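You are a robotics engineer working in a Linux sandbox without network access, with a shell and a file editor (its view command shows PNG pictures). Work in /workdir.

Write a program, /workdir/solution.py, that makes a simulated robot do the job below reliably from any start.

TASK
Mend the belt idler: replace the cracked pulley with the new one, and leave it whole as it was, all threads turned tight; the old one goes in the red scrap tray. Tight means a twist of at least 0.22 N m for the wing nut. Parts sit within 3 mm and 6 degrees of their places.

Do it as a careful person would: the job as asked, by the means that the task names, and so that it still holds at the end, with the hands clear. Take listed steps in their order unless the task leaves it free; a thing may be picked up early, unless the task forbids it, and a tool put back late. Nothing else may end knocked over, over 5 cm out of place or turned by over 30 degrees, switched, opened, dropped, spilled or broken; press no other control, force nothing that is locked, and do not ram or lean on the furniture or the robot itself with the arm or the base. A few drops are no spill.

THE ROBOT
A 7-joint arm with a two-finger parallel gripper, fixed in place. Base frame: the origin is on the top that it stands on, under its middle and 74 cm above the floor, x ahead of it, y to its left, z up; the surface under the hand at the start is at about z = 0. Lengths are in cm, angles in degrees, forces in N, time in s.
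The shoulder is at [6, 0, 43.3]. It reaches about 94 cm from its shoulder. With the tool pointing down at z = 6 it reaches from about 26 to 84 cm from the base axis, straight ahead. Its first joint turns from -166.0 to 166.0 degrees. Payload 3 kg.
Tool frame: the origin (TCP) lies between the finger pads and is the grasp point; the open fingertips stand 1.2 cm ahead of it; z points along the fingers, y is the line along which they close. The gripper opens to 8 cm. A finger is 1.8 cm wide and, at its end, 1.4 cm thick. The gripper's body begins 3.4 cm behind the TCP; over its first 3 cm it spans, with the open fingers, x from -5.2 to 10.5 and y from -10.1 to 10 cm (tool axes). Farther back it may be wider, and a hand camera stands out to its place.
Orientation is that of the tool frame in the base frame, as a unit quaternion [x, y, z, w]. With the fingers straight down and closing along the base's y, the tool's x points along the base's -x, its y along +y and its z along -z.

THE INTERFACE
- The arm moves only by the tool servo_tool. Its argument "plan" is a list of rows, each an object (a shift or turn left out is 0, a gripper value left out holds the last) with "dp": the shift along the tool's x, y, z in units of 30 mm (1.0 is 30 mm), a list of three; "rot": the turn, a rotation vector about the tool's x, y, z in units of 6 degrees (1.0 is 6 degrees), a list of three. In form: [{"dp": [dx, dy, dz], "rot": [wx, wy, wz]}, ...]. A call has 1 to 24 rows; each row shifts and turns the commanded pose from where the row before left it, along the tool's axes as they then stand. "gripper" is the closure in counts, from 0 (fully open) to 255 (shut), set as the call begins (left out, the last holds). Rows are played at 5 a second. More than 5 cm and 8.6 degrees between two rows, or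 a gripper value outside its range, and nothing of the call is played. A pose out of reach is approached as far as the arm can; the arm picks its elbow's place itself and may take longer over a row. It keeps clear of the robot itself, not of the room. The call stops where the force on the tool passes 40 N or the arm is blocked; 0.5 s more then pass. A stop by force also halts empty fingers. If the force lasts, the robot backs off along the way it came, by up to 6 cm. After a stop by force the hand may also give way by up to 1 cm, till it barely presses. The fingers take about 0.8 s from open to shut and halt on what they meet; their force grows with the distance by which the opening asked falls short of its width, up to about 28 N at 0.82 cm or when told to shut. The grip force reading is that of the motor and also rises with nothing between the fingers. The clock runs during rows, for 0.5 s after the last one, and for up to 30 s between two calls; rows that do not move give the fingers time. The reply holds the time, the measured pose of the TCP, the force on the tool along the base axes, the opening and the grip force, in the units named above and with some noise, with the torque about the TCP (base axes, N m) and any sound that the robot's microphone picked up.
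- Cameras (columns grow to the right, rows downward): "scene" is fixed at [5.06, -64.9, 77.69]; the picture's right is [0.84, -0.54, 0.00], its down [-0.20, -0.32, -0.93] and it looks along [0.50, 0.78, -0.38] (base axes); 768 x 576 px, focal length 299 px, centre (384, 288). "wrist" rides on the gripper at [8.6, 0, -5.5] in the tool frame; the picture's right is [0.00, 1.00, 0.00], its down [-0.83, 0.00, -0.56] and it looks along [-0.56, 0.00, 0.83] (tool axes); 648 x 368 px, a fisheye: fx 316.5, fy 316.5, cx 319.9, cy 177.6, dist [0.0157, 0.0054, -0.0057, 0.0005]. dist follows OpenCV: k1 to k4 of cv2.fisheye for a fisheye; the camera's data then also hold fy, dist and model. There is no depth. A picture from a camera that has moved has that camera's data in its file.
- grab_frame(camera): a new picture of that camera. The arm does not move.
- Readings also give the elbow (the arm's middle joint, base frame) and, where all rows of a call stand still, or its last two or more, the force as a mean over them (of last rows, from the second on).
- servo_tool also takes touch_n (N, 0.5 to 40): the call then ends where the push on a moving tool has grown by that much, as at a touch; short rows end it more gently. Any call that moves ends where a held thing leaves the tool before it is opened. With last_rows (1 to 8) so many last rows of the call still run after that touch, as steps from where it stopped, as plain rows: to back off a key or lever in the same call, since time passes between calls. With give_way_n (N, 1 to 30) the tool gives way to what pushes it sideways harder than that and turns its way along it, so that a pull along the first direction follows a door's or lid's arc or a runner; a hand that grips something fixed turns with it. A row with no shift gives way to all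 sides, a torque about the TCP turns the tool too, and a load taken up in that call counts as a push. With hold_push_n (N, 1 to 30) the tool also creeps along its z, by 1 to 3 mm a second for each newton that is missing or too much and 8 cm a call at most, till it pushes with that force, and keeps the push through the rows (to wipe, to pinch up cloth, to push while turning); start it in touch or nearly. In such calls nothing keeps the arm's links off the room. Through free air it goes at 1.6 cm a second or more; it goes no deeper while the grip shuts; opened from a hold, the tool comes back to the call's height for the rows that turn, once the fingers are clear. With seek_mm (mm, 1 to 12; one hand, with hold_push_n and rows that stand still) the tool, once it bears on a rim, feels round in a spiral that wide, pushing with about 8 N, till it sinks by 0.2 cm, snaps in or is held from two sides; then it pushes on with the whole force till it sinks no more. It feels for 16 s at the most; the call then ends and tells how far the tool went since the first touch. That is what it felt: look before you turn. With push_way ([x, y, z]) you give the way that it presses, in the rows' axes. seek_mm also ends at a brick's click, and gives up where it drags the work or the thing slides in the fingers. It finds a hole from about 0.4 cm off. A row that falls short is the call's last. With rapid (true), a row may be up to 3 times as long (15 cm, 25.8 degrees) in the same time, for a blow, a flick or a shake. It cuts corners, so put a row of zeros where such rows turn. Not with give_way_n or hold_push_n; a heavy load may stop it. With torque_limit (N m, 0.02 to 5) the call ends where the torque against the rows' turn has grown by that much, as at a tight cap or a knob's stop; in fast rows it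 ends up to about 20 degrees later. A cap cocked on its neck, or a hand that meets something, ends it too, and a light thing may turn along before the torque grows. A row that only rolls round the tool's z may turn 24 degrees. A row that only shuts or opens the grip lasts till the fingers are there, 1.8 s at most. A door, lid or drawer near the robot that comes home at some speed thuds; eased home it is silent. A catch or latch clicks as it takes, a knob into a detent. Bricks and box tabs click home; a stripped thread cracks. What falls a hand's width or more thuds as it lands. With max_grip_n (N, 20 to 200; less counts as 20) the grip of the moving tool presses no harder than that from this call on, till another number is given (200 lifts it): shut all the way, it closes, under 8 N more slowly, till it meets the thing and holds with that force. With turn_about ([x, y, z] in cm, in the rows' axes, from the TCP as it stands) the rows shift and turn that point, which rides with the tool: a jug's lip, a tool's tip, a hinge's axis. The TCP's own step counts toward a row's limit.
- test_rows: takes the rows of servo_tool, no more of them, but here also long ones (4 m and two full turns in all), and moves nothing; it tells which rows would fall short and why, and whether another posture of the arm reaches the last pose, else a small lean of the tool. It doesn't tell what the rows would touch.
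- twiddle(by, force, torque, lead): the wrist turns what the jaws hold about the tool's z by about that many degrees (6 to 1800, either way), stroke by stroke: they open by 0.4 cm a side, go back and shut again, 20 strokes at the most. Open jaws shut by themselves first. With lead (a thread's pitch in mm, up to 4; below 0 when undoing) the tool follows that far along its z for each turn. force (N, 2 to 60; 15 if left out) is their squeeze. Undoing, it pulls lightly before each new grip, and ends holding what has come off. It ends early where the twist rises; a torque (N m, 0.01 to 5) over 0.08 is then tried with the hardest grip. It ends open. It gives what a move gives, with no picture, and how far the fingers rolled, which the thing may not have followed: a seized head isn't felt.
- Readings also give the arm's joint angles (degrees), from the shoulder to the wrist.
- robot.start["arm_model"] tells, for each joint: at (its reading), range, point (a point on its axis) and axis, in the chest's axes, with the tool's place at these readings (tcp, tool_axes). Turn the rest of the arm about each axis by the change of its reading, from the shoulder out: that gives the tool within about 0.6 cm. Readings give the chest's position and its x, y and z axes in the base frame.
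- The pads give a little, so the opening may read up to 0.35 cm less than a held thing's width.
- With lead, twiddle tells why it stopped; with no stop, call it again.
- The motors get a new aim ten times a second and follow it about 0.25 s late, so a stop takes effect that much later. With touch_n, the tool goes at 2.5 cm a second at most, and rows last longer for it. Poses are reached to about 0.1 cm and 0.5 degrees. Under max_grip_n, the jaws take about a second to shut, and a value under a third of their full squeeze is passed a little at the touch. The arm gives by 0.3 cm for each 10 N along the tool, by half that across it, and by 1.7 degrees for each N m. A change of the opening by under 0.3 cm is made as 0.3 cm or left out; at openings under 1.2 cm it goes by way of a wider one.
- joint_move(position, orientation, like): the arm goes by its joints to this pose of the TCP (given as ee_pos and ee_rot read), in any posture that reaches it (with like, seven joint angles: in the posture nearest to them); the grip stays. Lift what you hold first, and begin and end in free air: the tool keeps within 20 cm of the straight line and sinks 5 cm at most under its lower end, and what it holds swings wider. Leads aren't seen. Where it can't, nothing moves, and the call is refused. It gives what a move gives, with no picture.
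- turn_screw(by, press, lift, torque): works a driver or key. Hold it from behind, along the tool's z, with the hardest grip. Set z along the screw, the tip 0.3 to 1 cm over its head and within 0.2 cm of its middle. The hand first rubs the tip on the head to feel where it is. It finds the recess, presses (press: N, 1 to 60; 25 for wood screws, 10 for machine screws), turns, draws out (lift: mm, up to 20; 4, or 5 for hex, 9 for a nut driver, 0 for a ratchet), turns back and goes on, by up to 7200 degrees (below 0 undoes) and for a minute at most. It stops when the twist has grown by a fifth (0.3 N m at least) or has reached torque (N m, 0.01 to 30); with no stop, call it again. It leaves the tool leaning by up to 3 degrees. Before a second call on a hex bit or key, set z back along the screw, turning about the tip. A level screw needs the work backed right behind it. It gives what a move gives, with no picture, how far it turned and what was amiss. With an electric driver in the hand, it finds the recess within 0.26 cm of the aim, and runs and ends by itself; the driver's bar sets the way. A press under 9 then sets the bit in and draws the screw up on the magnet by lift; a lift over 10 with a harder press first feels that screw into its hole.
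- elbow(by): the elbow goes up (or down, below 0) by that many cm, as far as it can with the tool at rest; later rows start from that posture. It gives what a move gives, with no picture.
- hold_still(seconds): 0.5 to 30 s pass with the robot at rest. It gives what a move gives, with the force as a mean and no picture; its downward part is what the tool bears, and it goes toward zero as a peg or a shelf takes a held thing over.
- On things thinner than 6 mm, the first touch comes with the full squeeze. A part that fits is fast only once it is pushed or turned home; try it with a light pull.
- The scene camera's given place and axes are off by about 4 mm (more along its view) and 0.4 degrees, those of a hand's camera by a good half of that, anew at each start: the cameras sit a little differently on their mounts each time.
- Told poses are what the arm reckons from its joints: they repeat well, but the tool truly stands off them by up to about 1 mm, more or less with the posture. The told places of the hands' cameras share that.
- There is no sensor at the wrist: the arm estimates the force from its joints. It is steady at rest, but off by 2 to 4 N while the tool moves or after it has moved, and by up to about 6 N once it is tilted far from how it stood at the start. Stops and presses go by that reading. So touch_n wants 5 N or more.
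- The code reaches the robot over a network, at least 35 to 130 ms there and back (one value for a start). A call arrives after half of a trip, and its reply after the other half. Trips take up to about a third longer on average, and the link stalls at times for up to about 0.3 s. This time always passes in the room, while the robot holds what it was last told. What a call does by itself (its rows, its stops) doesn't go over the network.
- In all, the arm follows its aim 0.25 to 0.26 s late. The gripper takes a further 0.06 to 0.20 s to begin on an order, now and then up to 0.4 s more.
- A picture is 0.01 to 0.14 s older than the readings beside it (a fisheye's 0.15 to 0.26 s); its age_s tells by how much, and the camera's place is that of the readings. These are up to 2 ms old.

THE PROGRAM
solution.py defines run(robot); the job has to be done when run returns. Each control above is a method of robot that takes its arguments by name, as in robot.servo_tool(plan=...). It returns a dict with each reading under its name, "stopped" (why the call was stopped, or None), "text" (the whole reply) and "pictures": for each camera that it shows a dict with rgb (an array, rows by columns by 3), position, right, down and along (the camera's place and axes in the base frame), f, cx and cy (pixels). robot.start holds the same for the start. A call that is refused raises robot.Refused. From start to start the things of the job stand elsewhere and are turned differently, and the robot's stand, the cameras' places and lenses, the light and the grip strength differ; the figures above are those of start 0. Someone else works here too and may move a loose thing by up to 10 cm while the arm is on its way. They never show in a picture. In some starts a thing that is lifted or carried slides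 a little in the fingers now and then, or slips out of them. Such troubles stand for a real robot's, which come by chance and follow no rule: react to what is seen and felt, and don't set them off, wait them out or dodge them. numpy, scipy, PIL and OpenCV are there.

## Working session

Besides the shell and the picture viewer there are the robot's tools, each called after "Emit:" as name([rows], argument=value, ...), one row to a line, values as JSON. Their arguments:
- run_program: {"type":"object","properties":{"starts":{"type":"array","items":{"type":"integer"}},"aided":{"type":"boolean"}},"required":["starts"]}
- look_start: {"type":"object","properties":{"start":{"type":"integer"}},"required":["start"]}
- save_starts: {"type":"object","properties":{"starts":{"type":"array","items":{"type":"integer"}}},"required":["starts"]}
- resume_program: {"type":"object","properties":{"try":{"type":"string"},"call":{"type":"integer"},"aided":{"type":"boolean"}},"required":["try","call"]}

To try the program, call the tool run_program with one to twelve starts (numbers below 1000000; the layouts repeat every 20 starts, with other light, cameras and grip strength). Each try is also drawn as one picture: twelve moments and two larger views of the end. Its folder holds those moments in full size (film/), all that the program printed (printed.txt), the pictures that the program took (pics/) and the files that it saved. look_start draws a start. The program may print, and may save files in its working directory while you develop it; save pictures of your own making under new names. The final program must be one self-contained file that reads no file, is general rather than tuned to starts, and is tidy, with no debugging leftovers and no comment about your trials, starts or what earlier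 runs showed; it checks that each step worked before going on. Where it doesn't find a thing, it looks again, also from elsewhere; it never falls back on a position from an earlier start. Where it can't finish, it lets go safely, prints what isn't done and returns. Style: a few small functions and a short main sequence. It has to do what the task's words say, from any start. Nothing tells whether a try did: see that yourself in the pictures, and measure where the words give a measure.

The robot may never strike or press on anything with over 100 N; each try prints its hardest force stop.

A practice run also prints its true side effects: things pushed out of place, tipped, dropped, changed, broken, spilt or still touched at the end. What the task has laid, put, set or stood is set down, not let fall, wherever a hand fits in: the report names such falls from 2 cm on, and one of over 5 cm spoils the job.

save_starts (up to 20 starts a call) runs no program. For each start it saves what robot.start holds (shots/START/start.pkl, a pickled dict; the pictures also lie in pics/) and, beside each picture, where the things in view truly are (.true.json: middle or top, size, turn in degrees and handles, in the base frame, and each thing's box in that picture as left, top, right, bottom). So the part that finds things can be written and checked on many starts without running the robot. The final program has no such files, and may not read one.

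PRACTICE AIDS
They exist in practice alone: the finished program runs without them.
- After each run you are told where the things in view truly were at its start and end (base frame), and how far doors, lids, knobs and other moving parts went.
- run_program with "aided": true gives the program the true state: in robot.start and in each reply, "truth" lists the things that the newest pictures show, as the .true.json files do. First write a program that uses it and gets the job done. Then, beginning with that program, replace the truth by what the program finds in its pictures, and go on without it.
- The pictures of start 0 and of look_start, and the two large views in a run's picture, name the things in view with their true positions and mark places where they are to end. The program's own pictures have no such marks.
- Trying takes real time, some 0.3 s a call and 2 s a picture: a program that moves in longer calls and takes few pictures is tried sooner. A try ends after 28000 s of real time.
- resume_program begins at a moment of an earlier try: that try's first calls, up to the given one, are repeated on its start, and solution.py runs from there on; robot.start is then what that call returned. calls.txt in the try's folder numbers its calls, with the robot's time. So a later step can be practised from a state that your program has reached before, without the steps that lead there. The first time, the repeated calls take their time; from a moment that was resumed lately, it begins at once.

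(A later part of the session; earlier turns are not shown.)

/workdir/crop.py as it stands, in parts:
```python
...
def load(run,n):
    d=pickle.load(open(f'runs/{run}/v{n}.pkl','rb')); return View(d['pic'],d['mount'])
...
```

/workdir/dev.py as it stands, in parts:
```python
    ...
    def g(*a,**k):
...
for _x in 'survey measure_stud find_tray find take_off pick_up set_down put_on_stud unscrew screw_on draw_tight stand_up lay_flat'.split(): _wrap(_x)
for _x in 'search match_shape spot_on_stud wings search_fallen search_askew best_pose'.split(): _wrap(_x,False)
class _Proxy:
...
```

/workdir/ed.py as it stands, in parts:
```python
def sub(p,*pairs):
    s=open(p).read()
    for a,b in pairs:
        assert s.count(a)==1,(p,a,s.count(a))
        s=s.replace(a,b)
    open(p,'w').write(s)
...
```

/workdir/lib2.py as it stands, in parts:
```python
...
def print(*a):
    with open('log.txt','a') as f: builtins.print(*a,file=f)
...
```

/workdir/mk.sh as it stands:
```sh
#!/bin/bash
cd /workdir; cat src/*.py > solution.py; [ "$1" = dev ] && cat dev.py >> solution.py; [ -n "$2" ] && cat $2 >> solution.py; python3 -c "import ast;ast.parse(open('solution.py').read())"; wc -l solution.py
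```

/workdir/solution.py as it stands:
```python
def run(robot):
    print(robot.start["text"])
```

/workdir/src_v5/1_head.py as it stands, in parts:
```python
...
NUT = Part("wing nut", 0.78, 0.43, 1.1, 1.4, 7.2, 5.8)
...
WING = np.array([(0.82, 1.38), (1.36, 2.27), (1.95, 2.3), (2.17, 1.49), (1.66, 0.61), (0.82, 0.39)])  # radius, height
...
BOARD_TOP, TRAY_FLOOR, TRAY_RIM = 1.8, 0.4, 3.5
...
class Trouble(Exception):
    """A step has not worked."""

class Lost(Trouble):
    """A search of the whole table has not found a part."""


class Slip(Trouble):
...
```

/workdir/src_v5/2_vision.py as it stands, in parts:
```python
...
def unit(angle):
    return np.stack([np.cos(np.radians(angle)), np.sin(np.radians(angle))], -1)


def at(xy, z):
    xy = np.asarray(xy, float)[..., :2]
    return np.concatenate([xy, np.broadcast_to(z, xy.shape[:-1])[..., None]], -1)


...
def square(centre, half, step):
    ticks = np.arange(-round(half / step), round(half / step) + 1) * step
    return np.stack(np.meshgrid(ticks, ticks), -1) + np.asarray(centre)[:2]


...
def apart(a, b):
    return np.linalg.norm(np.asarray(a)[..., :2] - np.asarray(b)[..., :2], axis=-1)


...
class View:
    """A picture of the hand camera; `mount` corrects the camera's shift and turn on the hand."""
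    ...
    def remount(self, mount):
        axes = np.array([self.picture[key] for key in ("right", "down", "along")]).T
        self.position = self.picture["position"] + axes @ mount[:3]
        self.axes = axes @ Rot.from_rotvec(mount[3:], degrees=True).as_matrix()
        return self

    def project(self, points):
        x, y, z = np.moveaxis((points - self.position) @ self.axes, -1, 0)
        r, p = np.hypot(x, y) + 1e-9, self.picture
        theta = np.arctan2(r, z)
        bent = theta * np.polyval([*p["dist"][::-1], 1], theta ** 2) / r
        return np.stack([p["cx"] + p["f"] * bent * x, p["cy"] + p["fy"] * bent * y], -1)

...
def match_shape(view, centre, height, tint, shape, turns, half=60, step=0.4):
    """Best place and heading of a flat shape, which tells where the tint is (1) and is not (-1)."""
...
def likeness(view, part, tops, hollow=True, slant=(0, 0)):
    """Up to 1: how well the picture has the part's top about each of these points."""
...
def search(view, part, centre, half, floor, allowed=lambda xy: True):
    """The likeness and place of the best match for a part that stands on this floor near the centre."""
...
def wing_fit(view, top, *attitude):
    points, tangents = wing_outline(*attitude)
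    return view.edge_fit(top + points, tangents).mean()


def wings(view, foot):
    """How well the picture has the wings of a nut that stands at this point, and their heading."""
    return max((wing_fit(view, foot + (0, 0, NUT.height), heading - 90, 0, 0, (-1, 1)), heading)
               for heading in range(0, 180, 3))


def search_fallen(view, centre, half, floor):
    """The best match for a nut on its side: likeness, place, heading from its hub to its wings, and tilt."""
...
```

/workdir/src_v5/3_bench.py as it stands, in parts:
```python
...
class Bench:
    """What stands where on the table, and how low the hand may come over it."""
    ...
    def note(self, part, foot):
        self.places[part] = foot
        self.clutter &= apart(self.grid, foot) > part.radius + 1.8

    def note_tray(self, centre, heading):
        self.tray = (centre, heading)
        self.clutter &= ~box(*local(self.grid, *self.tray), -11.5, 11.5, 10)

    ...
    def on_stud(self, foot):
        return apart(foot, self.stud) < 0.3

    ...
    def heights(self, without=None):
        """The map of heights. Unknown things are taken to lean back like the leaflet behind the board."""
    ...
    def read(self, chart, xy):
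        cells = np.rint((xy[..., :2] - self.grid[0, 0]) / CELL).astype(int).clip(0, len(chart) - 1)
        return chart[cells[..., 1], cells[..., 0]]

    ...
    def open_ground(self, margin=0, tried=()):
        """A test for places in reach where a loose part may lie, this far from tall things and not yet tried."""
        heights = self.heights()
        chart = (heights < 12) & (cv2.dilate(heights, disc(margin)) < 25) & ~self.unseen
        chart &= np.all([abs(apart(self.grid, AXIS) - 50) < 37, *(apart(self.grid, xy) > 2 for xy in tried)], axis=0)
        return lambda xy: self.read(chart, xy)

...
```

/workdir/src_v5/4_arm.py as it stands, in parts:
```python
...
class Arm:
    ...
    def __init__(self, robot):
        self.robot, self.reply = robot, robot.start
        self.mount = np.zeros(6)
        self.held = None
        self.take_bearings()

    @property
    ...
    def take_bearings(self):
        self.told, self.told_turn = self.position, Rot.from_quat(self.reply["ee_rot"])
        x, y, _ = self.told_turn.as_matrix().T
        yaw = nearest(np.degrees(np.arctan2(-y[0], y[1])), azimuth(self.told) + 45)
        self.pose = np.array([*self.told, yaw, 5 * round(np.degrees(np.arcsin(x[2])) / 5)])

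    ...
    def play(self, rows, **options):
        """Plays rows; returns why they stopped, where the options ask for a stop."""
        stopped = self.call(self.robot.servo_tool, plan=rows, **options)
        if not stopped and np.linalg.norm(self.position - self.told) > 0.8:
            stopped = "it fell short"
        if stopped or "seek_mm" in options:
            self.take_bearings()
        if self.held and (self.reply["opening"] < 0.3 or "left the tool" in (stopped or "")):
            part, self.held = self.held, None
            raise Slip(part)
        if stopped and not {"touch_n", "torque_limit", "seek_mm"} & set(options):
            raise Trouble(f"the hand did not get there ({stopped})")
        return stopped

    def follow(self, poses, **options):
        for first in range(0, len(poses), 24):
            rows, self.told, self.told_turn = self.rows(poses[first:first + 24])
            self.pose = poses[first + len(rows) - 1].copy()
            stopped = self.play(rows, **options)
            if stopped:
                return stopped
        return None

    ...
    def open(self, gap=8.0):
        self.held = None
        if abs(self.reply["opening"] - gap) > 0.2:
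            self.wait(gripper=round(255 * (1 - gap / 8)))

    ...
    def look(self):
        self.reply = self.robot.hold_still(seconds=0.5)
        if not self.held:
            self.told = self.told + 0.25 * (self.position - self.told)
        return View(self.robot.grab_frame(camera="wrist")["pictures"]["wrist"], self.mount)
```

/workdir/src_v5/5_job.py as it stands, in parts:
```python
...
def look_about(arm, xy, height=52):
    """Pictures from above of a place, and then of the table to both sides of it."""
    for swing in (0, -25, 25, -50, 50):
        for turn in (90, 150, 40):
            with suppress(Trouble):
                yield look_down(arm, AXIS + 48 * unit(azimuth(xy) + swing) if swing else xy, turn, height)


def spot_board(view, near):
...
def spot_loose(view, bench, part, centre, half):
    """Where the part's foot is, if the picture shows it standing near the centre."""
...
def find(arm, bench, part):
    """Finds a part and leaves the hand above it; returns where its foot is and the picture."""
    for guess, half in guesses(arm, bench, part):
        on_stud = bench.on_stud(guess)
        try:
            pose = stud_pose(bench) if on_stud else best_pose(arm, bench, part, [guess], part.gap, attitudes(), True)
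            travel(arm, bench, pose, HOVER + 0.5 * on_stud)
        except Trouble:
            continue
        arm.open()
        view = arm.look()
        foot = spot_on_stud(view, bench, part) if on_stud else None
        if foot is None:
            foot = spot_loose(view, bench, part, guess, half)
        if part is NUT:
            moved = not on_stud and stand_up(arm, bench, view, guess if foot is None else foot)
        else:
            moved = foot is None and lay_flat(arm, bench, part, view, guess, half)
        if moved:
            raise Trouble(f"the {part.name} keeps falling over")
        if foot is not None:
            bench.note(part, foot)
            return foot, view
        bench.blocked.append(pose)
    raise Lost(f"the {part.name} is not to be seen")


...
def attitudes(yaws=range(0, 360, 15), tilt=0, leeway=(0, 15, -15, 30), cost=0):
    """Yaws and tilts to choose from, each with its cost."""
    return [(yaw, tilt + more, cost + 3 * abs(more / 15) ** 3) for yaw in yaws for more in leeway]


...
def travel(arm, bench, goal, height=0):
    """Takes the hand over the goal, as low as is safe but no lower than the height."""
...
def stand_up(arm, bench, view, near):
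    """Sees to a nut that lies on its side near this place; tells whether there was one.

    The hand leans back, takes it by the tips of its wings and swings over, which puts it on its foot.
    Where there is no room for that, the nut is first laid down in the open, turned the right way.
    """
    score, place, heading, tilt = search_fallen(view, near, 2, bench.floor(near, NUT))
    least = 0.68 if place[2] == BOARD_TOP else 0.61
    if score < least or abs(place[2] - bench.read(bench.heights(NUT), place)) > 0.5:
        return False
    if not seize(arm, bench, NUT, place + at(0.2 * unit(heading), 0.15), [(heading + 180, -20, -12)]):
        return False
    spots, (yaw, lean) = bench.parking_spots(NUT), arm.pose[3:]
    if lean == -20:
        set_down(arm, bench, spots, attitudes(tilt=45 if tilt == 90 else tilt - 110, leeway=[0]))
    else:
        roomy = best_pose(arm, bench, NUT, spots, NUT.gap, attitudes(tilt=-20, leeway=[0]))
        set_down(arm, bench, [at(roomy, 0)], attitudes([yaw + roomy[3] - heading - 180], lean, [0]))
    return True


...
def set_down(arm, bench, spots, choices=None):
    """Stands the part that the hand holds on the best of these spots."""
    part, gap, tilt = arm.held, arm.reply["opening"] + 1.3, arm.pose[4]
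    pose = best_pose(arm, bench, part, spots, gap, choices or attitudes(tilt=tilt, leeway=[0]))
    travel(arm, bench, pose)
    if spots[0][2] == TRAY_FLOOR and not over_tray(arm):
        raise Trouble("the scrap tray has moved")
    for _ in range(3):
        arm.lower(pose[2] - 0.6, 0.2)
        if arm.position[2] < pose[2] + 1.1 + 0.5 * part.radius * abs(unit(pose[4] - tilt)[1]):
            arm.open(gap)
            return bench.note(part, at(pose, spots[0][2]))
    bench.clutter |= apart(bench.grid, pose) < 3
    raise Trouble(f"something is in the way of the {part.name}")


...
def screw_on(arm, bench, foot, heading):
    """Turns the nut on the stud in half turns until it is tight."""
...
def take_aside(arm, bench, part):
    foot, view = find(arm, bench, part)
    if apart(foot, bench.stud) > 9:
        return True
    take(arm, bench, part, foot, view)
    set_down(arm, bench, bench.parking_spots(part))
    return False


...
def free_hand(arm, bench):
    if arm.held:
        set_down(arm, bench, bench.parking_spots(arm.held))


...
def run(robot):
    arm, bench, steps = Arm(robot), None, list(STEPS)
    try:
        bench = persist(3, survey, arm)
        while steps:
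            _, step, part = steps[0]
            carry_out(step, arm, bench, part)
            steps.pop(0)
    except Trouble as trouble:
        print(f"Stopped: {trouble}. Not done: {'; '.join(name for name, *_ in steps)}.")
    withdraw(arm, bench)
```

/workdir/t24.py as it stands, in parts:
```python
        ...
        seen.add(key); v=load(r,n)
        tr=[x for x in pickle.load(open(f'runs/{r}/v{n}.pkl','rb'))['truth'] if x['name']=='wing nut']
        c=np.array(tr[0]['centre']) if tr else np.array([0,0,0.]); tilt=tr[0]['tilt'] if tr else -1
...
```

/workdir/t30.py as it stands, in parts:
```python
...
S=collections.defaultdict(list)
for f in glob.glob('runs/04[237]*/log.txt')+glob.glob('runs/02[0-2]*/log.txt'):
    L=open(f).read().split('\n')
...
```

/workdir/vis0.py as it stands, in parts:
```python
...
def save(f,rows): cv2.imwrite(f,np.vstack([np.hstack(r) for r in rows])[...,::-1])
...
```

```bash
cd /workdir && cat > off.py <<'E'
import json,sys,pickle
from PIL import Image
exec(open('src/1_head.py').read()+open('src/2_vision.py').read())
def pv(run,n,mount=np.zeros(6)):
    d=json.load(open(f'runs/{run}/pics/{n:03d}_wrist.json')); d={k:(np.array(v) if isinstance(v,list) else v) for k,v in d.items()}
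    d['rgb']=np.array(Image.open(f'runs/{run}/pics/{n:03d}_wrist.png').convert('RGB')); return View(d,mount)
def crop(v,p,h=60,s=3):
    u,w=v.project(np.array(p,float)).astype(int)
    im=cv2.copyMakeBorder(v.picture['rgb'],h,h,h,h,0)[w:w+2*h,u:u+2*h]
    return cv2.resize(im,None,fx=s,fy=s,interpolation=cv2.INTER_CUBIC)
def sheet(ims,cols=4,out='pics/a.png'):
    while len(ims)%cols: ims.append(ims[0]*0)
    Image.fromarray(np.vstack([np.hstack(ims[i:i+cols]) for i in range(0,len(ims),cols)])).save(out)
E
python - <<'E'
exec(open('off.py').read())
np.set_printoptions(precision=2,suppress=True)
R='065_start228'
for n in (221,227):
    v=pv(R,n); print(n,v.position)
    for fl in (0,1.8):
        s,f=search(v,NUT,(56.5,13),14,fl); print('  ',fl,round(s,2),f,wings(v,f))
for n in (339,369,504,538,544):
    v=pv(R,n); print(n,v.position)
    for fl in (0,0.6,1.2,1.8):
        s,f=search(v,NUT,(56.5,10),3,fl)
        inv=max((wing_fit(v,f,h,180,0,(-1,1)),h) for h in range(0,180,3))
        print('  ',fl,round(s,2),f,np.array(wings(v,f)),np.array(inv))
for n in (567,637):
    v=pv(R,n); print(n,v.position)
    for fl in np.arange(7,8.9,.2):
        s,f=search(v,NUT,(56.5,26),1,fl)
        inv=max((wing_fit(v,f,h,180,0,(-1,1)),h) for h in range(0,180,3))
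        print('  ',round(fl,1),round(s,2),f,np.array(wings(v,f)),np.array(inv), likeness(v,NUT,np.array([56.5,26,fl+1.1])).round(2))
E
```

```text
221 [59.11  6.15 17.88]
   0 0.64 [54.42 22.88  0.  ] (np.float64(0.07902984070638094), 21)
   1.8 0.61 [53.74 21.02  1.8 ] (np.float64(0.18764240808193625), 15)
227 [53.75 11.5  11.03]
   0 0.57 [51.17 23.01  0.  ] (np.float64(0.07426869378042018), 6)
   1.8 0.49 [44.48 22.23  1.8 ] (np.float64(0.059458874810683224), 75)
339 [56.97  5.93 17.98]
   0 0.69 [56.39  9.96  0.  ] [ 0.24 84.  ] [  0.21 171.  ]
   0.6 0.7 [56.41  9.83  0.6 ] [ 0.3 84. ] [  0.21 171.  ]
   1.2 0.71 [56.43  9.7   1.2 ] [ 0.31 84.  ] [  0.19 171.  ]
   1.8 0.81 [56.43  9.56  1.8 ] [ 0.27 87.  ] [  0.17 174.  ]
369 [44.62  7.11 17.99]
   0 0.81 [57.04  9.91  0.  ] [  0.11 135.  ] [  0.24 174.  ]
   0.6 0.83 [56.6   9.83  0.6 ] [  0.13 132.  ] [  0.37 174.  ]
   1.2 0.81 [56.16  9.73  1.2 ] [  0.18 135.  ] [  0.44 174.  ]
   1.8 0.83 [55.72  9.62  1.8 ] [  0.16 135.  ] [  0.43 177.  ]
504 [46.75 22.74 18.01]
   0 0.86 [57.08  9.23  0.  ] [0.08 3.  ] [  0.27 165.  ]
   0.6 0.84 [56.71  9.71  0.6 ] [0.08 0.  ] [  0.39 168.  ]
   1.2 0.84 [56.34 10.19  1.2 ] [ 0.1 90. ] [  0.44 168.  ]
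   1.8 0.85 [55.97 10.67  1.8 ] [ 0.12 90.  ] [  0.41 168.  ]
538 [48.96 14.44 17.97]
   0 0.73 [56.84  9.78  0.  ] [ 0.12 81.  ] [  0.2 156. ]
   0.6 0.76 [56.55  9.95  0.6 ] [ 0.12 96.  ] [  0.29 174.  ]
   1.2 0.77 [56.27 10.11  1.2 ] [ 0.12 93.  ] [  0.38 174.  ]
   1.8 0.81 [55.99 10.27  1.8 ] [ 0.14 96.  ] [  0.36 174.  ]
544 [52.81  2.12 11.59]
   0 0.6 [56.75 10.58  0.  ] [ 0. 90.] [0.22 3.  ]
   0.6 0.67 [56.54 10.11  0.6 ] [ 0.01 63.  ] [ 0.19 12.  ]
   1.2 0.7 [56.32  9.64  1.2 ] [ 0.08 84.  ] [  0.18 174.  ]
   1.8 0.68 [56.09  9.16  1.8 ] [ 0.06 84.  ] [0.13 9.  ]
567 [47.92 25.98 18.43]
   7.0 0.65 [57.05 26.07  7.  ] [ 0.05 57.  ] [  0.2 108. ] 0.01
   7.2 0.64 [56.87 26.06  7.2 ] [ 0.06 24.  ] [  0.21 111.  ] 0.18
   7.4 0.7 [56.7  26.06  7.4 ] [ 0.08 66.  ] [  0.23 111.  ] 0.25
   7.6 0.68 [56.53 26.06  7.6 ] [ 0.11 33.  ] [  0.25 111.  ] 0.67
   7.8 0.7 [56.35 26.06  7.8 ] [ 0.13 21.  ] [  0.27 111.  ] 0.46
   8.0 0.7 [56.18 26.05  8.  ] [ 0.14 21.  ] [  0.22 111.  ] 0.34
   8.2 0.7 [56.   26.05  8.2 ] [ 0.17 21.  ] [  0.16 111.  ] 0.1
   8.4 0.71 [55.82 26.05  8.4 ] [ 0.16 21.  ] [  0.14 111.  ] -0.2
   8.6 0.73 [55.65 26.04  8.6 ] [ 0.11 39.  ] [  0.13 111.  ] -0.17
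   8.8 0.78 [55.48 26.03  8.8 ] [ 0.11 39.  ] [  0.11 108.  ] 0.0
637 [47.89 26.02 18.45]
   7.0 0.6 [56.93 26.04  7.  ] [ 0.06 57.  ] [0.22 0.  ] 0.11
   7.2 0.65 [56.76 26.04  7.2 ] [ 0.07 54.  ] [0.26 0.  ] 0.22
   7.4 0.64 [56.59 26.05  7.4 ] [ 0.08 54.  ] [0.32 0.  ] 0.57
   7.6 0.65 [56.42 26.05  7.6 ] [ 0.09 54.  ] [0.35 0.  ] 0.5
   7.8 0.65 [56.25 26.04  7.8 ] [ 0.11 42.  ] [0.36 0.  ] 0.25
   8.0 0.63 [56.08 26.04  8.  ] [ 0.12 42.  ] [0.35 6.  ] 0.12
   8.2 0.65 [55.9  26.04  8.2 ] [ 0.12 39.  ] [0.34 6.  ] -0.21
   8.4 0.67 [55.73 26.04  8.4 ] [ 0.14 39.  ] [0.31 6.  ] -0.28
   8.6 0.71 [55.55 26.04  8.6 ] [ 0.15 39.  ] [  0.26 174.  ] -0.08
   8.8 0.7 [55.38 26.04  8.8 ] [ 0.14 42.  ] [0.22 6.  ] 0.05
```

```bash
cd /workdir && cp clean_v5.py solution.py && grep -A4 "> pick_up(wing" runs/055_start211/log.txt | cut -c1-220; python - <<'E'
import glob,re,numpy as np,ast
D={}; fin=[]
for f in sorted(glob.glob('runs/0[4-6]*/log.txt')):
    L=open(f).read().split('\n')
    for i,l in enumerate(L):
        m=re.search(r'> pick_up\((.*?),(\[.*?\]),v(\d+)',l)
        if m:
            for k in L[i+1:i+8]:
                n=re.search(r'= search\(v(\d+),.*-> \(([\d.]+),(\[.*?\])\)',k)
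                if n:
                    a,b=np.array(eval(m[2])),np.array(eval(n[3]))
                    D.setdefault(m[1],[]).append((np.linalg.norm(a-b),f,m[3],n[1],a[2])); break
    s=[l for l in L if 'spot_on_stud' in l and 'wing' in l]
    if s and 'END' in L[-2] and len(s)>2 and 'None' not in s[-1]: fin.append((eval(s[-1].split('->')[1])[2],f))
for k,v in D.items():
    d=np.array([x[0] for x in v]); print(k,len(d),np.percentile(d,[50,90,97]).round(2)); [print('   ',round(x[0],2),*x[1:]) for x in sorted(v)[-6:]]
z=np.array([x[0] for x in fin]); print(np.unique(z,return_counts=True)); print(sorted(fin)[-4:])
E
```

```text
> pick_up(wing nut,[45.99, 30.74, 0.0],v28) #294
 = wings(v28,[45.99, 30.74, 0.0]) -> (0.17,141)
 = best_pose(wing nut,([45.99, 30.74, 0.0]),5.80,((0,0,0.00))) -> [45.99, 30.74, 1.4, 161.0, 0.0]
 = search(v29,wing nut,[45.99, 30.74, 0.0],1.50,0.00) -> (0.74,[45.98, 30.68, 0.0])
 . servo {'gripper': 255} t 469.3 [46.02, 30.7, 1.37] F [1.8, -0.8, -2.8] T -0.26 op 1.62 j3 4.4  []
new pulley 91 [0.04 0.14 1.77]
    1.16 runs/049_start140/log.txt 27 28 0.0
    1.68 runs/049_start152/log.txt 22 23 0.0
    1.74 runs/052_start163/log.txt 26 27 0.0
    1.83 runs/055_start217/log.txt 22 23 0.0
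    2.15 runs/043_start109/log.txt 22 23 0.0
    2.15 runs/055_start212/log.txt 24 25 0.0
collar 70 [0.05 0.12 1.86]
    0.54 runs/047_start109/log.txt 25 26 0.0
    1.44 runs/052_start147/log.txt 52 53 0.0
    1.77 runs/052_start140/log.txt 28 29 1.8
    1.87 runs/052_start140/log.txt 31 32 0.0
    2.04 runs/054_start208/log.txt 25 26 0.0
    2.06 runs/052_start165/log.txt 80 81 0.0
wing nut 80 [0.04 0.09 1.49]
    0.1 runs/049_start148/log.txt 17 18 0.0
    0.16 runs/052_start165/log.txt 59 60 1.8
    1.4 runs/052_start165/log.txt 52 53 0.0
    1.55 runs/052_start165/log.txt 43 44 0.0
    1.68 runs/043_start112/log.txt 30 31 0.0
    1.84 runs/052_start165/log.txt 45 46 0.0
cracked pulley 4 [0.17 0.48 0.55]
    0.07 runs/049_start159/log.txt 20 21 0.0
    0.12 runs/049_start141/log.txt 20 21 0.0
    0.23 runs/052_start141/log.txt 20 21 0.0
    0.58 runs/049_start140/log.txt 20 21 0.0
(array([7.2 , 7.24, 7.28, 7.32, 7.36, 7.4 ]), array([31, 10,  4,  5,  4,  1]))
[(7.36, 'runs/043_start118/log.txt'), (7.36, 'runs/047_start109/log.txt'), (7.36, 'runs/055_start210/log.txt'), (7.4, 'runs/043_start111/log.txt')]
```

```bash
cd /workdir && cat > st1.py <<'E'
exec(open('off.py').read())
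import glob,re
from multiprocessing import Pool
def job(a):
    f,n,foot=a
    d=pickle.load(open(f.replace('log.txt',f'v{n}.pkl'),'rb')); v=View(d['pic'],d['mount']); foot=np.array(foot)
    up,h=wings(v,foot)
    top=foot+(0,0,NUT.height)
    if foot[2]<7:
        ray=top-v.position; top=top+ray*1.2/ray[2]
    inv=max(wing_fit(v,top-(0,0,NUT.height),k,180,0,(-1,1)) for k in range(0,180,3))
    return f,n,foot[2],up,inv
J=[]
for f in sorted(glob.glob('runs/04[237]*/log.txt')+glob.glob('runs/05[45]*/log.txt')):
    J+=[(f,n,eval(p)) for n,p in dict(re.findall(r'= wings\(v(\d+),(\[.*?\])\)',open(f).read())).items()]
with Pool(8) as p: R=p.map(job,J)
for name,sel in (('stud',[r for r in R if r[2]>7]),('loose',[r for r in R if r[2]<7])):
    up=np.array([r[3] for r in sel]); inv=np.array([r[4] for r in sel])
    print(name,len(sel),'up',np.percentile(up,[0,5,50,95]).round(2),'inv',np.percentile(inv,[5,50,95,100]).round(2),'diff',np.percentile(up-inv,[0,2,5,25,50]).round(2))
    for r in sorted(sel,key=lambda r:r[3]-r[4])[:6]: print('  ',r[0],r[1],np.round(r[2:],2))
E
python st1.py
```

```text
stud 134 up [0.2  0.26 0.38 0.5 ] inv [-0.06  0.04  0.12  0.18] diff [0.12 0.17 0.18 0.28 0.34]
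   runs/047_start136/log.txt 30 [8.08 0.22 0.09]
   runs/055_start215/log.txt 30 [8.12 0.24 0.1 ]
   runs/047_start132/log.txt 30 [7.92 0.23 0.07]
   runs/042_start119/log.txt 11 [7.2  0.27 0.11]
   runs/055_start219/log.txt 12 [7.2  0.2  0.03]
   runs/042_start105/log.txt 30 [7.96 0.29 0.11]
loose 95 up [0.08 0.14 0.25 0.36] inv [-0.08 -0.04  0.05  0.12] diff [0.12 0.14 0.15 0.23 0.27]
   runs/042_start119/log.txt 28 [ 0.    0.08 -0.05]
   runs/043_start117/log.txt 28 [ 0.    0.12 -0.01]
   runs/054_start205/log.txt 34 [0.   0.22 0.08]
   runs/043_start109/log.txt 14 [0.   0.24 0.1 ]
   runs/043_start112/log.txt 30 [ 0.    0.14 -0.  ]
   runs/047_start109/log.txt 14 [0.   0.26 0.12]
```

```bash
cd /workdir && cat ed.py && cat mkb.py && python - <<'E'
exec(open('ed.py').read())
sub('src/2_vision.py','''def wings(view, foot):
    """How well the picture has the wings of a nut that stands at this point, and their heading."""
    return max((wing_fit(view, foot + (0, 0, NUT.height), heading - 90, 0, 0, (-1, 1)), heading)
               for heading in range(0, 180, 3))
''','''def wings(view, foot, tilt=0):
    """How well the picture has the wings of a nut whose hub stands at this point, and their heading."""
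    top = foot + (0, 0, 0 if tilt else NUT.height)
    return max((wing_fit(view, top, heading - 90, tilt, 0, (-1, 1)), heading) for heading in range(0, 180, 3))


def upturned(view, foot):
    """Whether the wings hang down from the hub that stands at this point."""
    return wings(view, foot, 180)[0] > max(wings(view, foot)[0], 0.2)


def search_upturned(view, centre, half, floor):
    """The best match for a nut that stands on its wings: likeness, place, heading across the wings, and tilt."""
    score, hub = search(view, NUT, centre, half, floor + WING[:, 1].max() - NUT.height)
    if hub is None or not upturned(view, hub):
        return 0, None, None, 180
    return score, at(hub, floor), wings(view, hub, 180)[1] + 90, 180
''')
sub('src/5_job.py','''    """Sees to a nut that lies on its side near this place; tells whether there was one.

    The hand leans back, takes it by the tips of its wings and swings over, which puts it on its foot.
    Where there is no room for that, the nut is first laid down in the open, turned the right way.
    """
    score, place, heading, tilt = search_fallen(view, near, 2, bench.floor(near, NUT))
    least = 0.68 if place[2] == BOARD_TOP else 0.61
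    if score < least or abs(place[2] - bench.read(bench.heights(NUT), place)) > 0.5:
        return False
''','''    """Sees to a nut that has fallen over near this place; tells whether there was one.

    The hand leans back, takes it by the tips of its wings and swings over: from its wings to its side,
    or from its side to its foot. Where there is no room for that, the nut is first laid down in the open.
    """
    floor = bench.floor(near, NUT)
    for matcher in (search_fallen, search_upturned):
        score, place, heading, tilt = matcher(view, near, 2, floor)
        if score > (0.68 if floor == BOARD_TOP else 0.61) and abs(floor - bench.read(bench.heights(NUT), place)) < 0.5:
            break
    else:
        return False
''')
sub('src/5_job.py','attitudes(tilt=45 if tilt == 90 else tilt - 110, leeway=[0])','attitudes(tilt=45 if tilt in (90, 180) else tilt - 110, leeway=[0])')
sub('src/5_job.py','''            moved = not on_stud and stand_up(arm, bench, view, guess if foot is None else foot)
''','''            places = [guess] if foot is None or apart(foot, guess) < 1 else [guess, foot]
            moved = not on_stud and any(stand_up(arm, bench, view, near) for near in places)
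''')
sub('src/5_job.py','''        foot, view = find(arm, bench, part)
    if bench.on_stud(foot):
        screw_on(''','''        foot, view = find(arm, bench, part)
    if bench.on_stud(foot) and upturned(view, foot):
        take_aside(arm, bench, part)
        return False
    if bench.on_stud(foot):
        screw_on(''')
sub('src/5_job.py','pose[2] + 1.1 + 0.5','pose[2] + 1.4 + 0.5')
sub('src/4_arm.py','''            part, self.held = self.held, None
            raise Slip(part)
        if stopped and not {"touch_n", "torque_limit", "seek_mm"} & set(options):
            raise Trouble(f"the hand did not get there ({stopped})")
        return stopped
''','''            part = self.held
            self.open(2 * part.radius + 1)
            raise Slip(part)
        if stopped and not {"touch_n", "torque_limit", "seek_mm"} & set(options):
            self.balk(stopped)
        return stopped

    def balk(self, why):
        """Reports a move that has not arrived; an arm that keeps running into things gives up."""
        self.knocks += bool(self.reply["stopped"])
        raise (Stuck if self.knocks > 4 else Trouble)(f"the hand did not get there ({why})")
''')
sub('src/4_arm.py','''        if stopped:
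            raise Trouble(f"the hand did not get there ({stopped})")
''','''        if stopped:
            self.balk(stopped)
''')
sub('src/4_arm.py','''        self.held = None
        self.take_bearings()
''','''        self.held, self.knocks = None, 0
        self.take_bearings()
''')
sub('src/1_head.py','''class Lost(Trouble):''','''class Stuck(Exception):
    """Going on might do harm."""


class Lost(Trouble):''')
sub('src/5_job.py','''    with suppress(Trouble):
        free_hand(arm, bench)
    with suppress(Trouble):
''','''    with suppress(Trouble, Stuck):
        free_hand(arm, bench)
    with suppress(Trouble, Stuck):
''')
sub('src/5_job.py','''    except Trouble as trouble:
        print(''','''    except (Trouble, Stuck) as trouble:
        print(''')
E
bash mk.sh; awk 'length>120' solution.py; grep -h "stopped" runs/0[45]*/log.txt | grep -o "'stopped[^']*" | sed 's/[0-9]\+/N/g' | sort | uniq -c | sort -rn | head -20
```

```text
def sub(p,*pairs):
    s=open(p).read()
    for a,b in pairs:
        assert s.count(a)==1,(p,a,s.count(a))
        s=s.replace(a,b)
    open(p,'w').write(s)
def between(p,a,b,new):
    s=open(p).read(); i=s.index(a); j=s.index(b,i) if b else len(s)
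    open(p,'w').write(s[:i]+new+s[j:])
exec(open('crop.py').read()); exec(open('src/3_bench.py').read())
import re
def bench_of(run):
    t=open(f'runs/{run}/log.txt').read()
    stud=np.array(eval(re.search(r'= measure_stud -> (.*)',t).group(1)))
    m=re.findall(r'match_shape\(v(\d+),.*,1.[58]0\) -> \(.*,(\d+)\)',t)[-1]; n=int(m[0]); heading=int(m[1])
    mount=pickle.load(open(f'runs/{run}/v{n+11}.pkl','rb'))['mount']
    views=[load(run,n+k).remount(mount) for k in range(1,5)]
    b=Bench(views,stud,heading)
    s,c,h=max((match_shape(v,v.position,3,redness,tray_shape,range(0,180,5)) for v in views),key=lambda f:f[0]); b.note_tray(c,h)
    s,f=max((search(v,NEW,stud,55,0,b.open_ground()) for v in views),key=lambda f:f[0]); b.note(NEW,f)
    b.mount=mount
    return b,views
def show(b,half=40,s=6):
    h=b.heights(); n=len(h)//2; k=int(half/CELL)
    im=cv2.applyColorMap((np.sqrt(h/27)*255).astype(np.uint8),cv2.COLORMAP_TURBO)[n-k:n+k,n-k:n+k,::-1][::-1]
    return cv2.resize(im,None,fx=s/2,fy=s/2,interpolation=0)
def ortho(v,b,half=40,s=6):
    g=square(b.stud,half,2*CELL/s)[:-1,:-1]
    return sample(v.picture['rgb'].astype(np.float32),v.project(at(g,0))).astype(np.uint8)[::-1]
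1167 solution.py
    243 'stopped in row N: the force on the tool changed by as much 
    182 'stopped in row N: the force on the tool changed by as much a
     95 'stopped in row N: it sank and bears again, or is held from t
     39 'stopped in row N: the torque grew by the amount asked; the c
     22 'stopped in row N: the torque grew by the amount asked; the 
      8 'stopped in row N: the held thing left the tool; the commande
      4 'stopped in row N: the held thing left the tool; the command
      4 'stopped in row N: the force on the tool passed its limit at Traceback (most recent call last):
  File "<stdin>", line 2, in <module>
  File "<string>", line 3, in sub
ValueError: too many values to unpack (expected 2)
```

```bash
cd /workdir && python - <<'E'
exec(open('ed.py').read())
def s1(p,a,b): sub(p,(a,b))
s1('src/2_vision.py','''def wings(view, foot):
    """How well the picture has the wings of a nut that stands at this point, and their heading."""
    return max((wing_fit(view, foot + (0, 0, NUT.height), heading - 90, 0, 0, (-1, 1)), heading)
               for heading in range(0, 180, 3))
''','''def wings(view, foot, tilt=0):
    """How well the picture has the wings of a nut whose hub stands at this point, and their heading."""
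    top = foot + (0, 0, 0 if tilt else NUT.height)
    return max((wing_fit(view, top, heading - 90, tilt, 0, (-1, 1)), heading) for heading in range(0, 180, 3))


def upturned(view, foot):
    """Whether the wings hang down from the hub that stands at this point."""
    return wings(view, foot, 180)[0] > max(wings(view, foot)[0], 0.2)


def search_upturned(view, centre, half, floor):
    """The best match for a nut that stands on its wings: likeness, place, heading across the wings, and tilt."""
    score, hub = search(view, NUT, centre, half, floor + WING[:, 1].max() - NUT.height)
    if hub is None or not upturned(view, hub):
        return 0, None, None, 180
    return score, at(hub, floor), wings(view, hub, 180)[1] + 90, 180
''')
s1('src/5_job.py','''    """Sees to a nut that lies on its side near this place; tells whether there was one.

    The hand leans back, takes it by the tips of its wings and swings over, which puts it on its foot.
    Where there is no room for that, the nut is first laid down in the open, turned the right way.
    """
    score, place, heading, tilt = search_fallen(view, near, 2, bench.floor(near, NUT))
    least = 0.68 if place[2] == BOARD_TOP else 0.61
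    if score < least or abs(place[2] - bench.read(bench.heights(NUT), place)) > 0.5:
        return False
''','''    """Sees to a nut that has fallen over near this place; tells whether there was one.

    The hand leans back, takes it by the tips of its wings and swings over: from its wings to its side,
    or from its side to its foot. Where there is no room for that, the nut is first laid down in the open.
    """
    floor = bench.floor(near, NUT)
    for matcher in (search_fallen, search_upturned):
        score, place, heading, tilt = matcher(view, near, 2, floor)
        if score > (0.68 if floor == BOARD_TOP else 0.61) and abs(floor - bench.read(bench.heights(NUT), place)) < 0.5:
            break
    else:
        return False
''')
s1('src/5_job.py','attitudes(tilt=45 if tilt == 90 else tilt - 110, leeway=[0])','attitudes(tilt=45 if tilt in (90, 180) else tilt - 110, leeway=[0])')
s1('src/5_job.py','''            moved = not on_stud and stand_up(arm, bench, view, guess if foot is None else foot)
''','''            places = [guess] if foot is None or apart(foot, guess) < 1 else [guess, foot]
            moved = not on_stud and any(stand_up(arm, bench, view, near) for near in places)
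''')
s1('src/5_job.py','''        foot, view = find(arm, bench, part)
    if bench.on_stud(foot):
        screw_on(''','''        foot, view = find(arm, bench, part)
    if bench.on_stud(foot) and upturned(view, foot):
        take_aside(arm, bench, part)
        return False
    if bench.on_stud(foot):
        screw_on(''')
s1('src/5_job.py','pose[2] + 1.1 + 0.5','pose[2] + 1.4 + 0.5')
s1('src/4_arm.py','''            part, self.held = self.held, None
            raise Slip(part)
        if stopped and not {"touch_n", "torque_limit", "seek_mm"} & set(options):
            raise Trouble(f"the hand did not get there ({stopped})")
        return stopped
''','''            part = self.held
            self.open(2 * part.radius + 1)
            raise Slip(part)
        if stopped and not {"touch_n", "torque_limit", "seek_mm"} & set(options):
            self.balk(stopped)
        return stopped

    def balk(self, why):
        """Reports a move that has not arrived; an arm that keeps running into things gives up."""
        self.knocks += bool(self.reply["stopped"])
        raise (Stuck if self.knocks > 4 else Trouble)(f"the hand did not get there ({why})")
''')
s1('src/4_arm.py','''        if stopped:
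            raise Trouble(f"the hand did not get there ({stopped})")
''','''        if stopped:
            self.balk(stopped)
''')
s1('src/4_arm.py','''        self.held = None
        self.take_bearings()
''','''        self.held, self.knocks = None, 0
        self.take_bearings()
''')
s1('src/1_head.py','''class Lost(Trouble):''','''class Stuck(Exception):
    """Going on might do harm."""


class Lost(Trouble):''')
s1('src/5_job.py','''    with suppress(Trouble):
        free_hand(arm, bench)
    with suppress(Trouble):
''','''    with suppress(Trouble, Stuck):
        free_hand(arm, bench)
    with suppress(Trouble, Stuck):
''')
s1('src/5_job.py','''    except Trouble as trouble:
        print(''','''    except (Trouble, Stuck) as trouble:
        print(''')
E
bash mk.sh; awk 'length>120' solution.py; grep -l "passed its limit" runs/0[45]*/log.txt; grep -h -B3 -A3 "passed its limit" runs/0[45]*/log.txt | cut -c1-230 | head -50; sed -i 's/wings search_fallen/wings upturned search_upturned search_fallen/' dev.py; cat inject.py | head -70
```

```text
1197 solution.py
runs/049_start144/log.txt
runs/052_start140/log.txt
 = wings(v15,[51.49, 26.0, 7.92]) -> (0.47,144)
 > unscrew([51.49, 26.0, 7.92],144) #144
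  . servo {'gripper': 255} t 220.6 [51.48, 26.02, 9.3] F [1.7, 0.9, -0.4] T 0.18 op 1.61 j3 -12.7  []
  . servo {} t 222.8 [50.35, 25.55, 9.22] F [0.2, 2.3, 0.5] T -0.16 op 2.83 j3 -1.7  ['stopped in row 9: the force on the tool passed its limit at ']
  !! unscrew Trouble the hand did not get there (stopped in row 9: the force on the tool passed its limit at 47 N (the readings are from after the stop); the commanded pose is now the measured one)
 !! take_off Trouble the hand did not get there (stopped in row 9: the force on the tool passed its limit at 47 N (the readings are from after the stop); the commanded pose is now the measured one)
> set_down(arr) #151
 = best_pose(wing nut,arr,4.13,((0,0.00,0.00))) -> [63.99, 23.0, 1.4, 150.0, 0.0]
 . servo {} t 224.2 [50.09, 25.1, 10.41] F [0.4, -0.3, 8.1] T -0.06 op 0.0 j3 -1.0  ['stopped in row 2: the held thing left the tool; the commande']
--
  . servo {'gripper': 255} t 496.6 [58.59, 23.0, 6.56] F [8.3, 10.9, 0.4] T -0.12 op 3.7 j3 -2.6  []
  > set_down(arr,((0,15.00,0.00))) #352
   = best_pose(collar,arr,5.00,((0,15.00,0.00))) -> [70.02, 26.99, 1.4, 60.0, 15.0]
   . servo {} t 498.1 [58.65, 23.25, 7.74] F [5.6, 6.6, -6.3] T -0.19 op 2.83 j3 -2.4  ['stopped in row 4: the force on the tool passed its limit at ']
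   !! set_down Trouble the hand did not get there (stopped in row 4: the force on the tool passed its limit at 48 N (the readings are from after the stop); the commanded pose is now the measured one)
  !! lay_flat Trouble the hand did not get there (stopped in row 4: the force on the tool passed its limit at 48 N (the readings are from after the stop); the commanded pose is now the measured one)
 !! find Trouble the hand did not get there (stopped in row 4: the force on the tool passed its limit at 48 N (the readings are from after the stop); the commanded pose is now the measured one)
> set_down(arr) #354
 = best_pose(collar,arr,4.13,((0,15.00,0.00))) -> [69.52, 26.99, 1.4, 75.0, 15.0]
 . servo {} t 498.8 [59.02, 23.67, 7.93] F [4.2, 6.5, -4.0] T -0.04 op 0.0 j3 -2.3  ['stopped in row 1: the force on the tool passed its limit at ']
 !! set_down Slip the collar slipped out of the fingers
> find(collar) #356
 = best_pose(collar,([59.02, 23.67, 1.8]),5.00,((0,0,0.00))) -> [59.02, 23.67, 3.2, 45.0, 15.0]
--
  . servo {'gripper': 255} t 525.2 [59.09, 22.92, 5.82] F [16.2, 6.3, -0.3] T 0.1 op 2.08 j3 -0.8  []
  > set_down(arr,((0,0.00,0.00))) #379
   = best_pose(collar,arr,3.38,((0,0.00,0.00))) -> [69.52, 26.99, 1.4, 75.0, 0.0]
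   . servo {} t 526.4 [59.11, 22.99, 6.11] F [1.2, 2.8, -0.5] T -0.04 op 2.07 j3 -0.3  ['stopped in row 3: the force on the tool passed its limit at ']
   !! set_down Trouble the hand did not get there (stopped in row 3: the force on the tool passed its limit at 60 N (the readings are from after the stop); the commanded pose is now the measured one)
  !! lay_flat Trouble the hand did not get there (stopped in row 3: the force on the tool passed its limit at 60 N (the readings are from after the stop); the commanded pose is now the measured one)
 !! find Trouble the hand did not get there (stopped in row 3: the force on the tool passed its limit at 60 N (the readings are from after the stop); the commanded pose is now the measured one)
> set_down(arr) #381
 = best_pose(collar,arr,3.37,((0,0.00,0.00))) -> [69.52, 26.99, 1.4, 75.0, 0.0]
 . servo {'touch_n': 7} t 537.5 [69.47, 26.94, 1.24] F [0.0, 0.0, -1.6] T -0.06 op 2.07 j3 6.9  ['stopped in row 3: the force on the tool changed by as much a']

# ---- development only: let go of parts in mid-carry
_follow=Arm.follow; _rng=[None]; _drops=[0]; _P={NUT:.6,COLLAR:.6,OLD:.3,NEW:.4}; _MAX=3
def _f(s,poses,**o):
    if _rng[0] is None: _rng[0]=np.random.default_rng(int(abs(s.robot.start['pictures']['wrist']['rgb'].astype(int).sum())))
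    r=_rng[0]
    if s.held and not o and len(poses)>3 and apart(poses[0],poses[-1])>5 and _drops[0]<_MAX and r.random()<_P[s.held]:
        _drops[0]+=1; k=int(r.integers(1,len(poses)-1)); part=s.held; s.held=None
        _follow(s,poses[:k]); p=s.position; _follow(s,poses[k:k+2],gripper=0)
        _log('!! DROP',part.name,p); raise Slip(part)
    return _follow(s,poses,**o)
Arm.follow=_f
```

```bash
cd /workdir && cat > mkres3.py <<'E'
exec(open('off.py').read()); exec(open('src/3_bench.py').read())
import zlib,base64,glob,os
r=sys.argv[1]; stud=np.array(eval(sys.argv[2])); heading=int(sys.argv[3])
ns=sorted(int(os.path.basename(f)[:3]) for f in glob.glob(f'runs/{r}/pics/*wrist.png'))
S=[]; fit=np.r_[stud,np.zeros(6)]; top=8.3
def misfit(x): return np.concatenate([*[(v.remount(x[2:]).project(at(x[:2],top))-p)/.5 for v,p in S],x[2:]/.25])
for n in ns[7:13]:
    v=pv(r,n,fit[2:]); s,f=search(v,NUT,fit[:2],1.5,7.2); S.append((v,v.project(at(f,top)))); fit=least_squares(misfit,fit,loss='soft_l1',f_scale=2).x
print(fit.round(2))
views=[pv(r,n,fit[2:]) for n in ns[3:7]]; b=Bench(views,fit[:2],heading)
s,c,h=max((match_shape(v,v.position,3,redness,tray_shape,range(0,180,5)) for v in views),key=lambda f:f[0]); b.note_tray(c,h)
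s,f=max((search(v,NEW,b.stud,55,0,b.open_ground()) for v in views),key=lambda f:f[0]); b.note(NEW,f); b.mount=fit[2:]
d=dict(b.__dict__); d.pop('grid'); d['fixtures']=d['fixtures'].astype(np.float16); d['places']={k.name:v.tolist() for k,v in b.places.items()}
d={k:(v.tolist() if isinstance(v,np.ndarray) else (v[0].tolist(),v[1]) if k=='tray' else v) for k,v in d.items()}
open('blob.py','w').write('''
import zlib,base64
d=_pk.loads(zlib.decompress(base64.b64decode("%s")))
def _bench(arm):
    b=Bench.__new__(Bench)
    for k,v in d.items(): setattr(b,k,np.array(v) if k in('stud','unseen','clutter','fixtures','mount') else v)
    b.tray=(np.array(d['tray'][0]),d['tray'][1]); b.grid=square(b.stud,75,CELL); arm.mount=b.mount
    b.places={q:np.array(d['places'][q.name]) for q in (NUT,COLLAR,OLD,NEW)}
    return b
'''%base64.b64encode(zlib.compress(pickle.dumps(d),9)).decode())
E
python mkres3.py 065_start228 "[56.5,26.0]" 0 && cat > t1.py <<'E'
def survey(arm):
    b=_bench(arm); g=np.array([56.5,9.9,0]); b.note(NUT,g); arm.open(2.5)
    for yaw in range(-60,131,20):
        travel(arm,b,np.array([*(g[:2]+0.7*unit(7*yaw)),HOVER,yaw,0]),HOVER); arm.open()
        v=arm.look(); r=search_upturned(v,g,2,0); s,hub=search(v,NUT,g,2,1.2)
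        print(yaw,round(s,2),hub.round(2),np.round(wings(v,hub),2),np.round(wings(v,hub,180),2),round(search_fallen(v,g,2,0)[0],2),spot_loose(v,b,NUT,g,14))
    return b
STEPS=STEPS[:1]
E
cat blob.py t1.py > tt.py; bash mk.sh dev tt.py
```

```text
[ 5.648e+01  2.600e+01 -4.000e-02  1.300e-01  1.500e-01 -7.000e-02
 -1.000e-02  0.000e+00]
1263 solution.py
```

Emit:
resume_program(try="065_start228", call=289)

```text
start 228: the program ran to its end; ended at 508 s after 49 calls; force stops 0; side effects: none; picture: runs/068_start228/film.png
truly, at the start (base frame, cm): new pulley middle [27.6, 29.3, 1.3], turned 176.0 degrees; spacer collar middle [56.5, 26.0, 6.6], turned 0.0 degrees; wing nut middle [56.5, 26.0, 8.4], turned 0.0 degrees; cracked pulley middle [56.5, 26.0, 4.7], turned 0.0 degrees; red scrap tray top [74.0, 20.8, 0.4], turned -8.0 degrees; ribbon reel middle [37.0, -6.0, 0.9], turned -9.0 degrees
truly, at the end (base frame, cm): new pulley middle [27.6, 29.3, 1.3], turned 176.0 degrees; spacer collar middle [56.5, 26.0, 6.6], turned 0.0 degrees; wing nut middle [51.4, 14.3, 1.2], turned -101.0 degrees; cracked pulley middle [56.5, 26.1, 4.7], turned 1.0 degrees; red scrap tray top [74.0, 20.8, 0.4], turned -8.0 degrees; scrap tray middle [74.0, 20.8, 1.8], turned -8.0 degrees; ribbon reel middle [37.0, -6.0, 0.9], turned -9.0 degrees
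-60 0.04 [58.04 12.09  1.2 ] [ 0.04 27.  ] [0.02 3.  ] 0.17 [51.39383434 14.29154434  0.        ]
-40 0.05 [57.57 12.09  1.2 ] [2.e-02 6.e+01] [2.0e-02 6.6e+01] 0.18 [51.4010784  14.30638349  0.        ]
-20 0.06 [57.05 11.31  1.2 ] [1.00e-02 1.32e+02] [2.e-02 6.e+01] 0.11 [51.38700323 14.30589768  0.        ]
0 0.06 [57.39 11.22  1.2 ] [5.00e-02 1.02e+02] [5.00e-02 1.17e+02] 0.11 [51.3842777  14.33023265  0.        ]
20 0.06 [57.25 10.94  1.2 ] [7.00e-02 1.05e+02] [4.00e-02 1.35e+02] 0.13 [51.36827911 14.35014175  0.        ]
40 0.05 [57.58 10.5   1.2 ] [2.00e-02 1.23e+02] [3.0e-02 1.5e+02] 0.16 [51.36694676 14.3675152   0.        ]
60 0.04 [58.02 10.32  1.2 ] [1.00e-02 1.23e+02] [1.0e-02 6.9e+01] 0.27 [51.36256082 14.37172153  0.        ]
80 0.04 [58.06 10.05  1.2 ] [1.00e-02 1.14e+02] [2.0e-02 2.7e+01] 0.21 [51.333157   14.32975449  0.        ]
100 0.05 [54.34 11.86  1.2 ] [  0.18 126.  ] [6.00e-02 1.77e+02] 0.32 [51.34686447 14.33107591  0.        ]
120 0.05 [54.51 11.81  1.2 ] [  0.2 114. ] [0.06 0.  ] 0.33 [51.33709048 14.30641602  0.        ]
```

```bash
cd /workdir && sed -i 's/b.note(NUT,g); arm.open(2.5)/b.note(NUT,g); arm.open(2.5); np.set_printoptions(suppress=True)/' t1.py && cat blob.py t1.py > tt.py; bash mk.sh dev tt.py
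```

```text
1263 solution.py
```

Emit:
resume_program(try="065_start228", call=296)

```text
start 228: the program ran to its end; ended at 455 s after 6 calls; force stops 0; side effects: none; picture: runs/069_start228/film.png
truly, at the start (base frame, cm): new pulley middle [27.6, 29.3, 1.3], turned 176.0 degrees; spacer collar middle [56.5, 26.0, 6.6], turned 0.0 degrees; wing nut middle [56.5, 26.0, 8.4], turned 0.0 degrees; cracked pulley middle [56.5, 26.0, 4.7], turned 0.0 degrees; red scrap tray top [74.0, 20.8, 0.4], turned -8.0 degrees; ribbon reel middle [37.0, -6.0, 0.9], turned -9.0 degrees
truly, at the end (base frame, cm): new pulley middle [27.6, 29.3, 1.3], turned 176.0 degrees; spacer collar middle [56.5, 26.0, 6.6], turned 0.0 degrees; wing nut middle [63.2, 17.0, 0.8], turned -46.0 degrees; cracked pulley middle [56.5, 26.1, 4.7], turned 1.0 degrees; red scrap tray top [74.1, 20.8, 0.4], turned -8.0 degrees; scrap tray middle [74.1, 20.8, 1.8], turned -8.0 degrees; ribbon reel middle [37.0, -6.0, 0.9], turned -9.0 degrees
Stopped: the robot refused a move (row 1 steps farther than a row can; nothing moved). Not done: take off the wing nut.
```

```bash
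cd /workdir && cat runs/069_start228/log.txt | cut -c1-250; cat runs/069_start228/calls.txt | tail -8; cat runs/069_start228/printed.txt
```

```text
END 455.2 [-0.04  0.13  0.15 -0.07 -0.01  0.  ]
291 439.2 s servo_tool
292 446.6 s servo_tool
293 447.5 s servo_tool
294 449.5 s servo_tool
295 450.6 s hold_still
296 450.8 s grab_frame
297 452.8 s servo_tool
298 455.2 s servo_tool
Stopped: the robot refused a move (row 1 steps farther than a row can; nothing moved). Not done: take off the wing nut.
```

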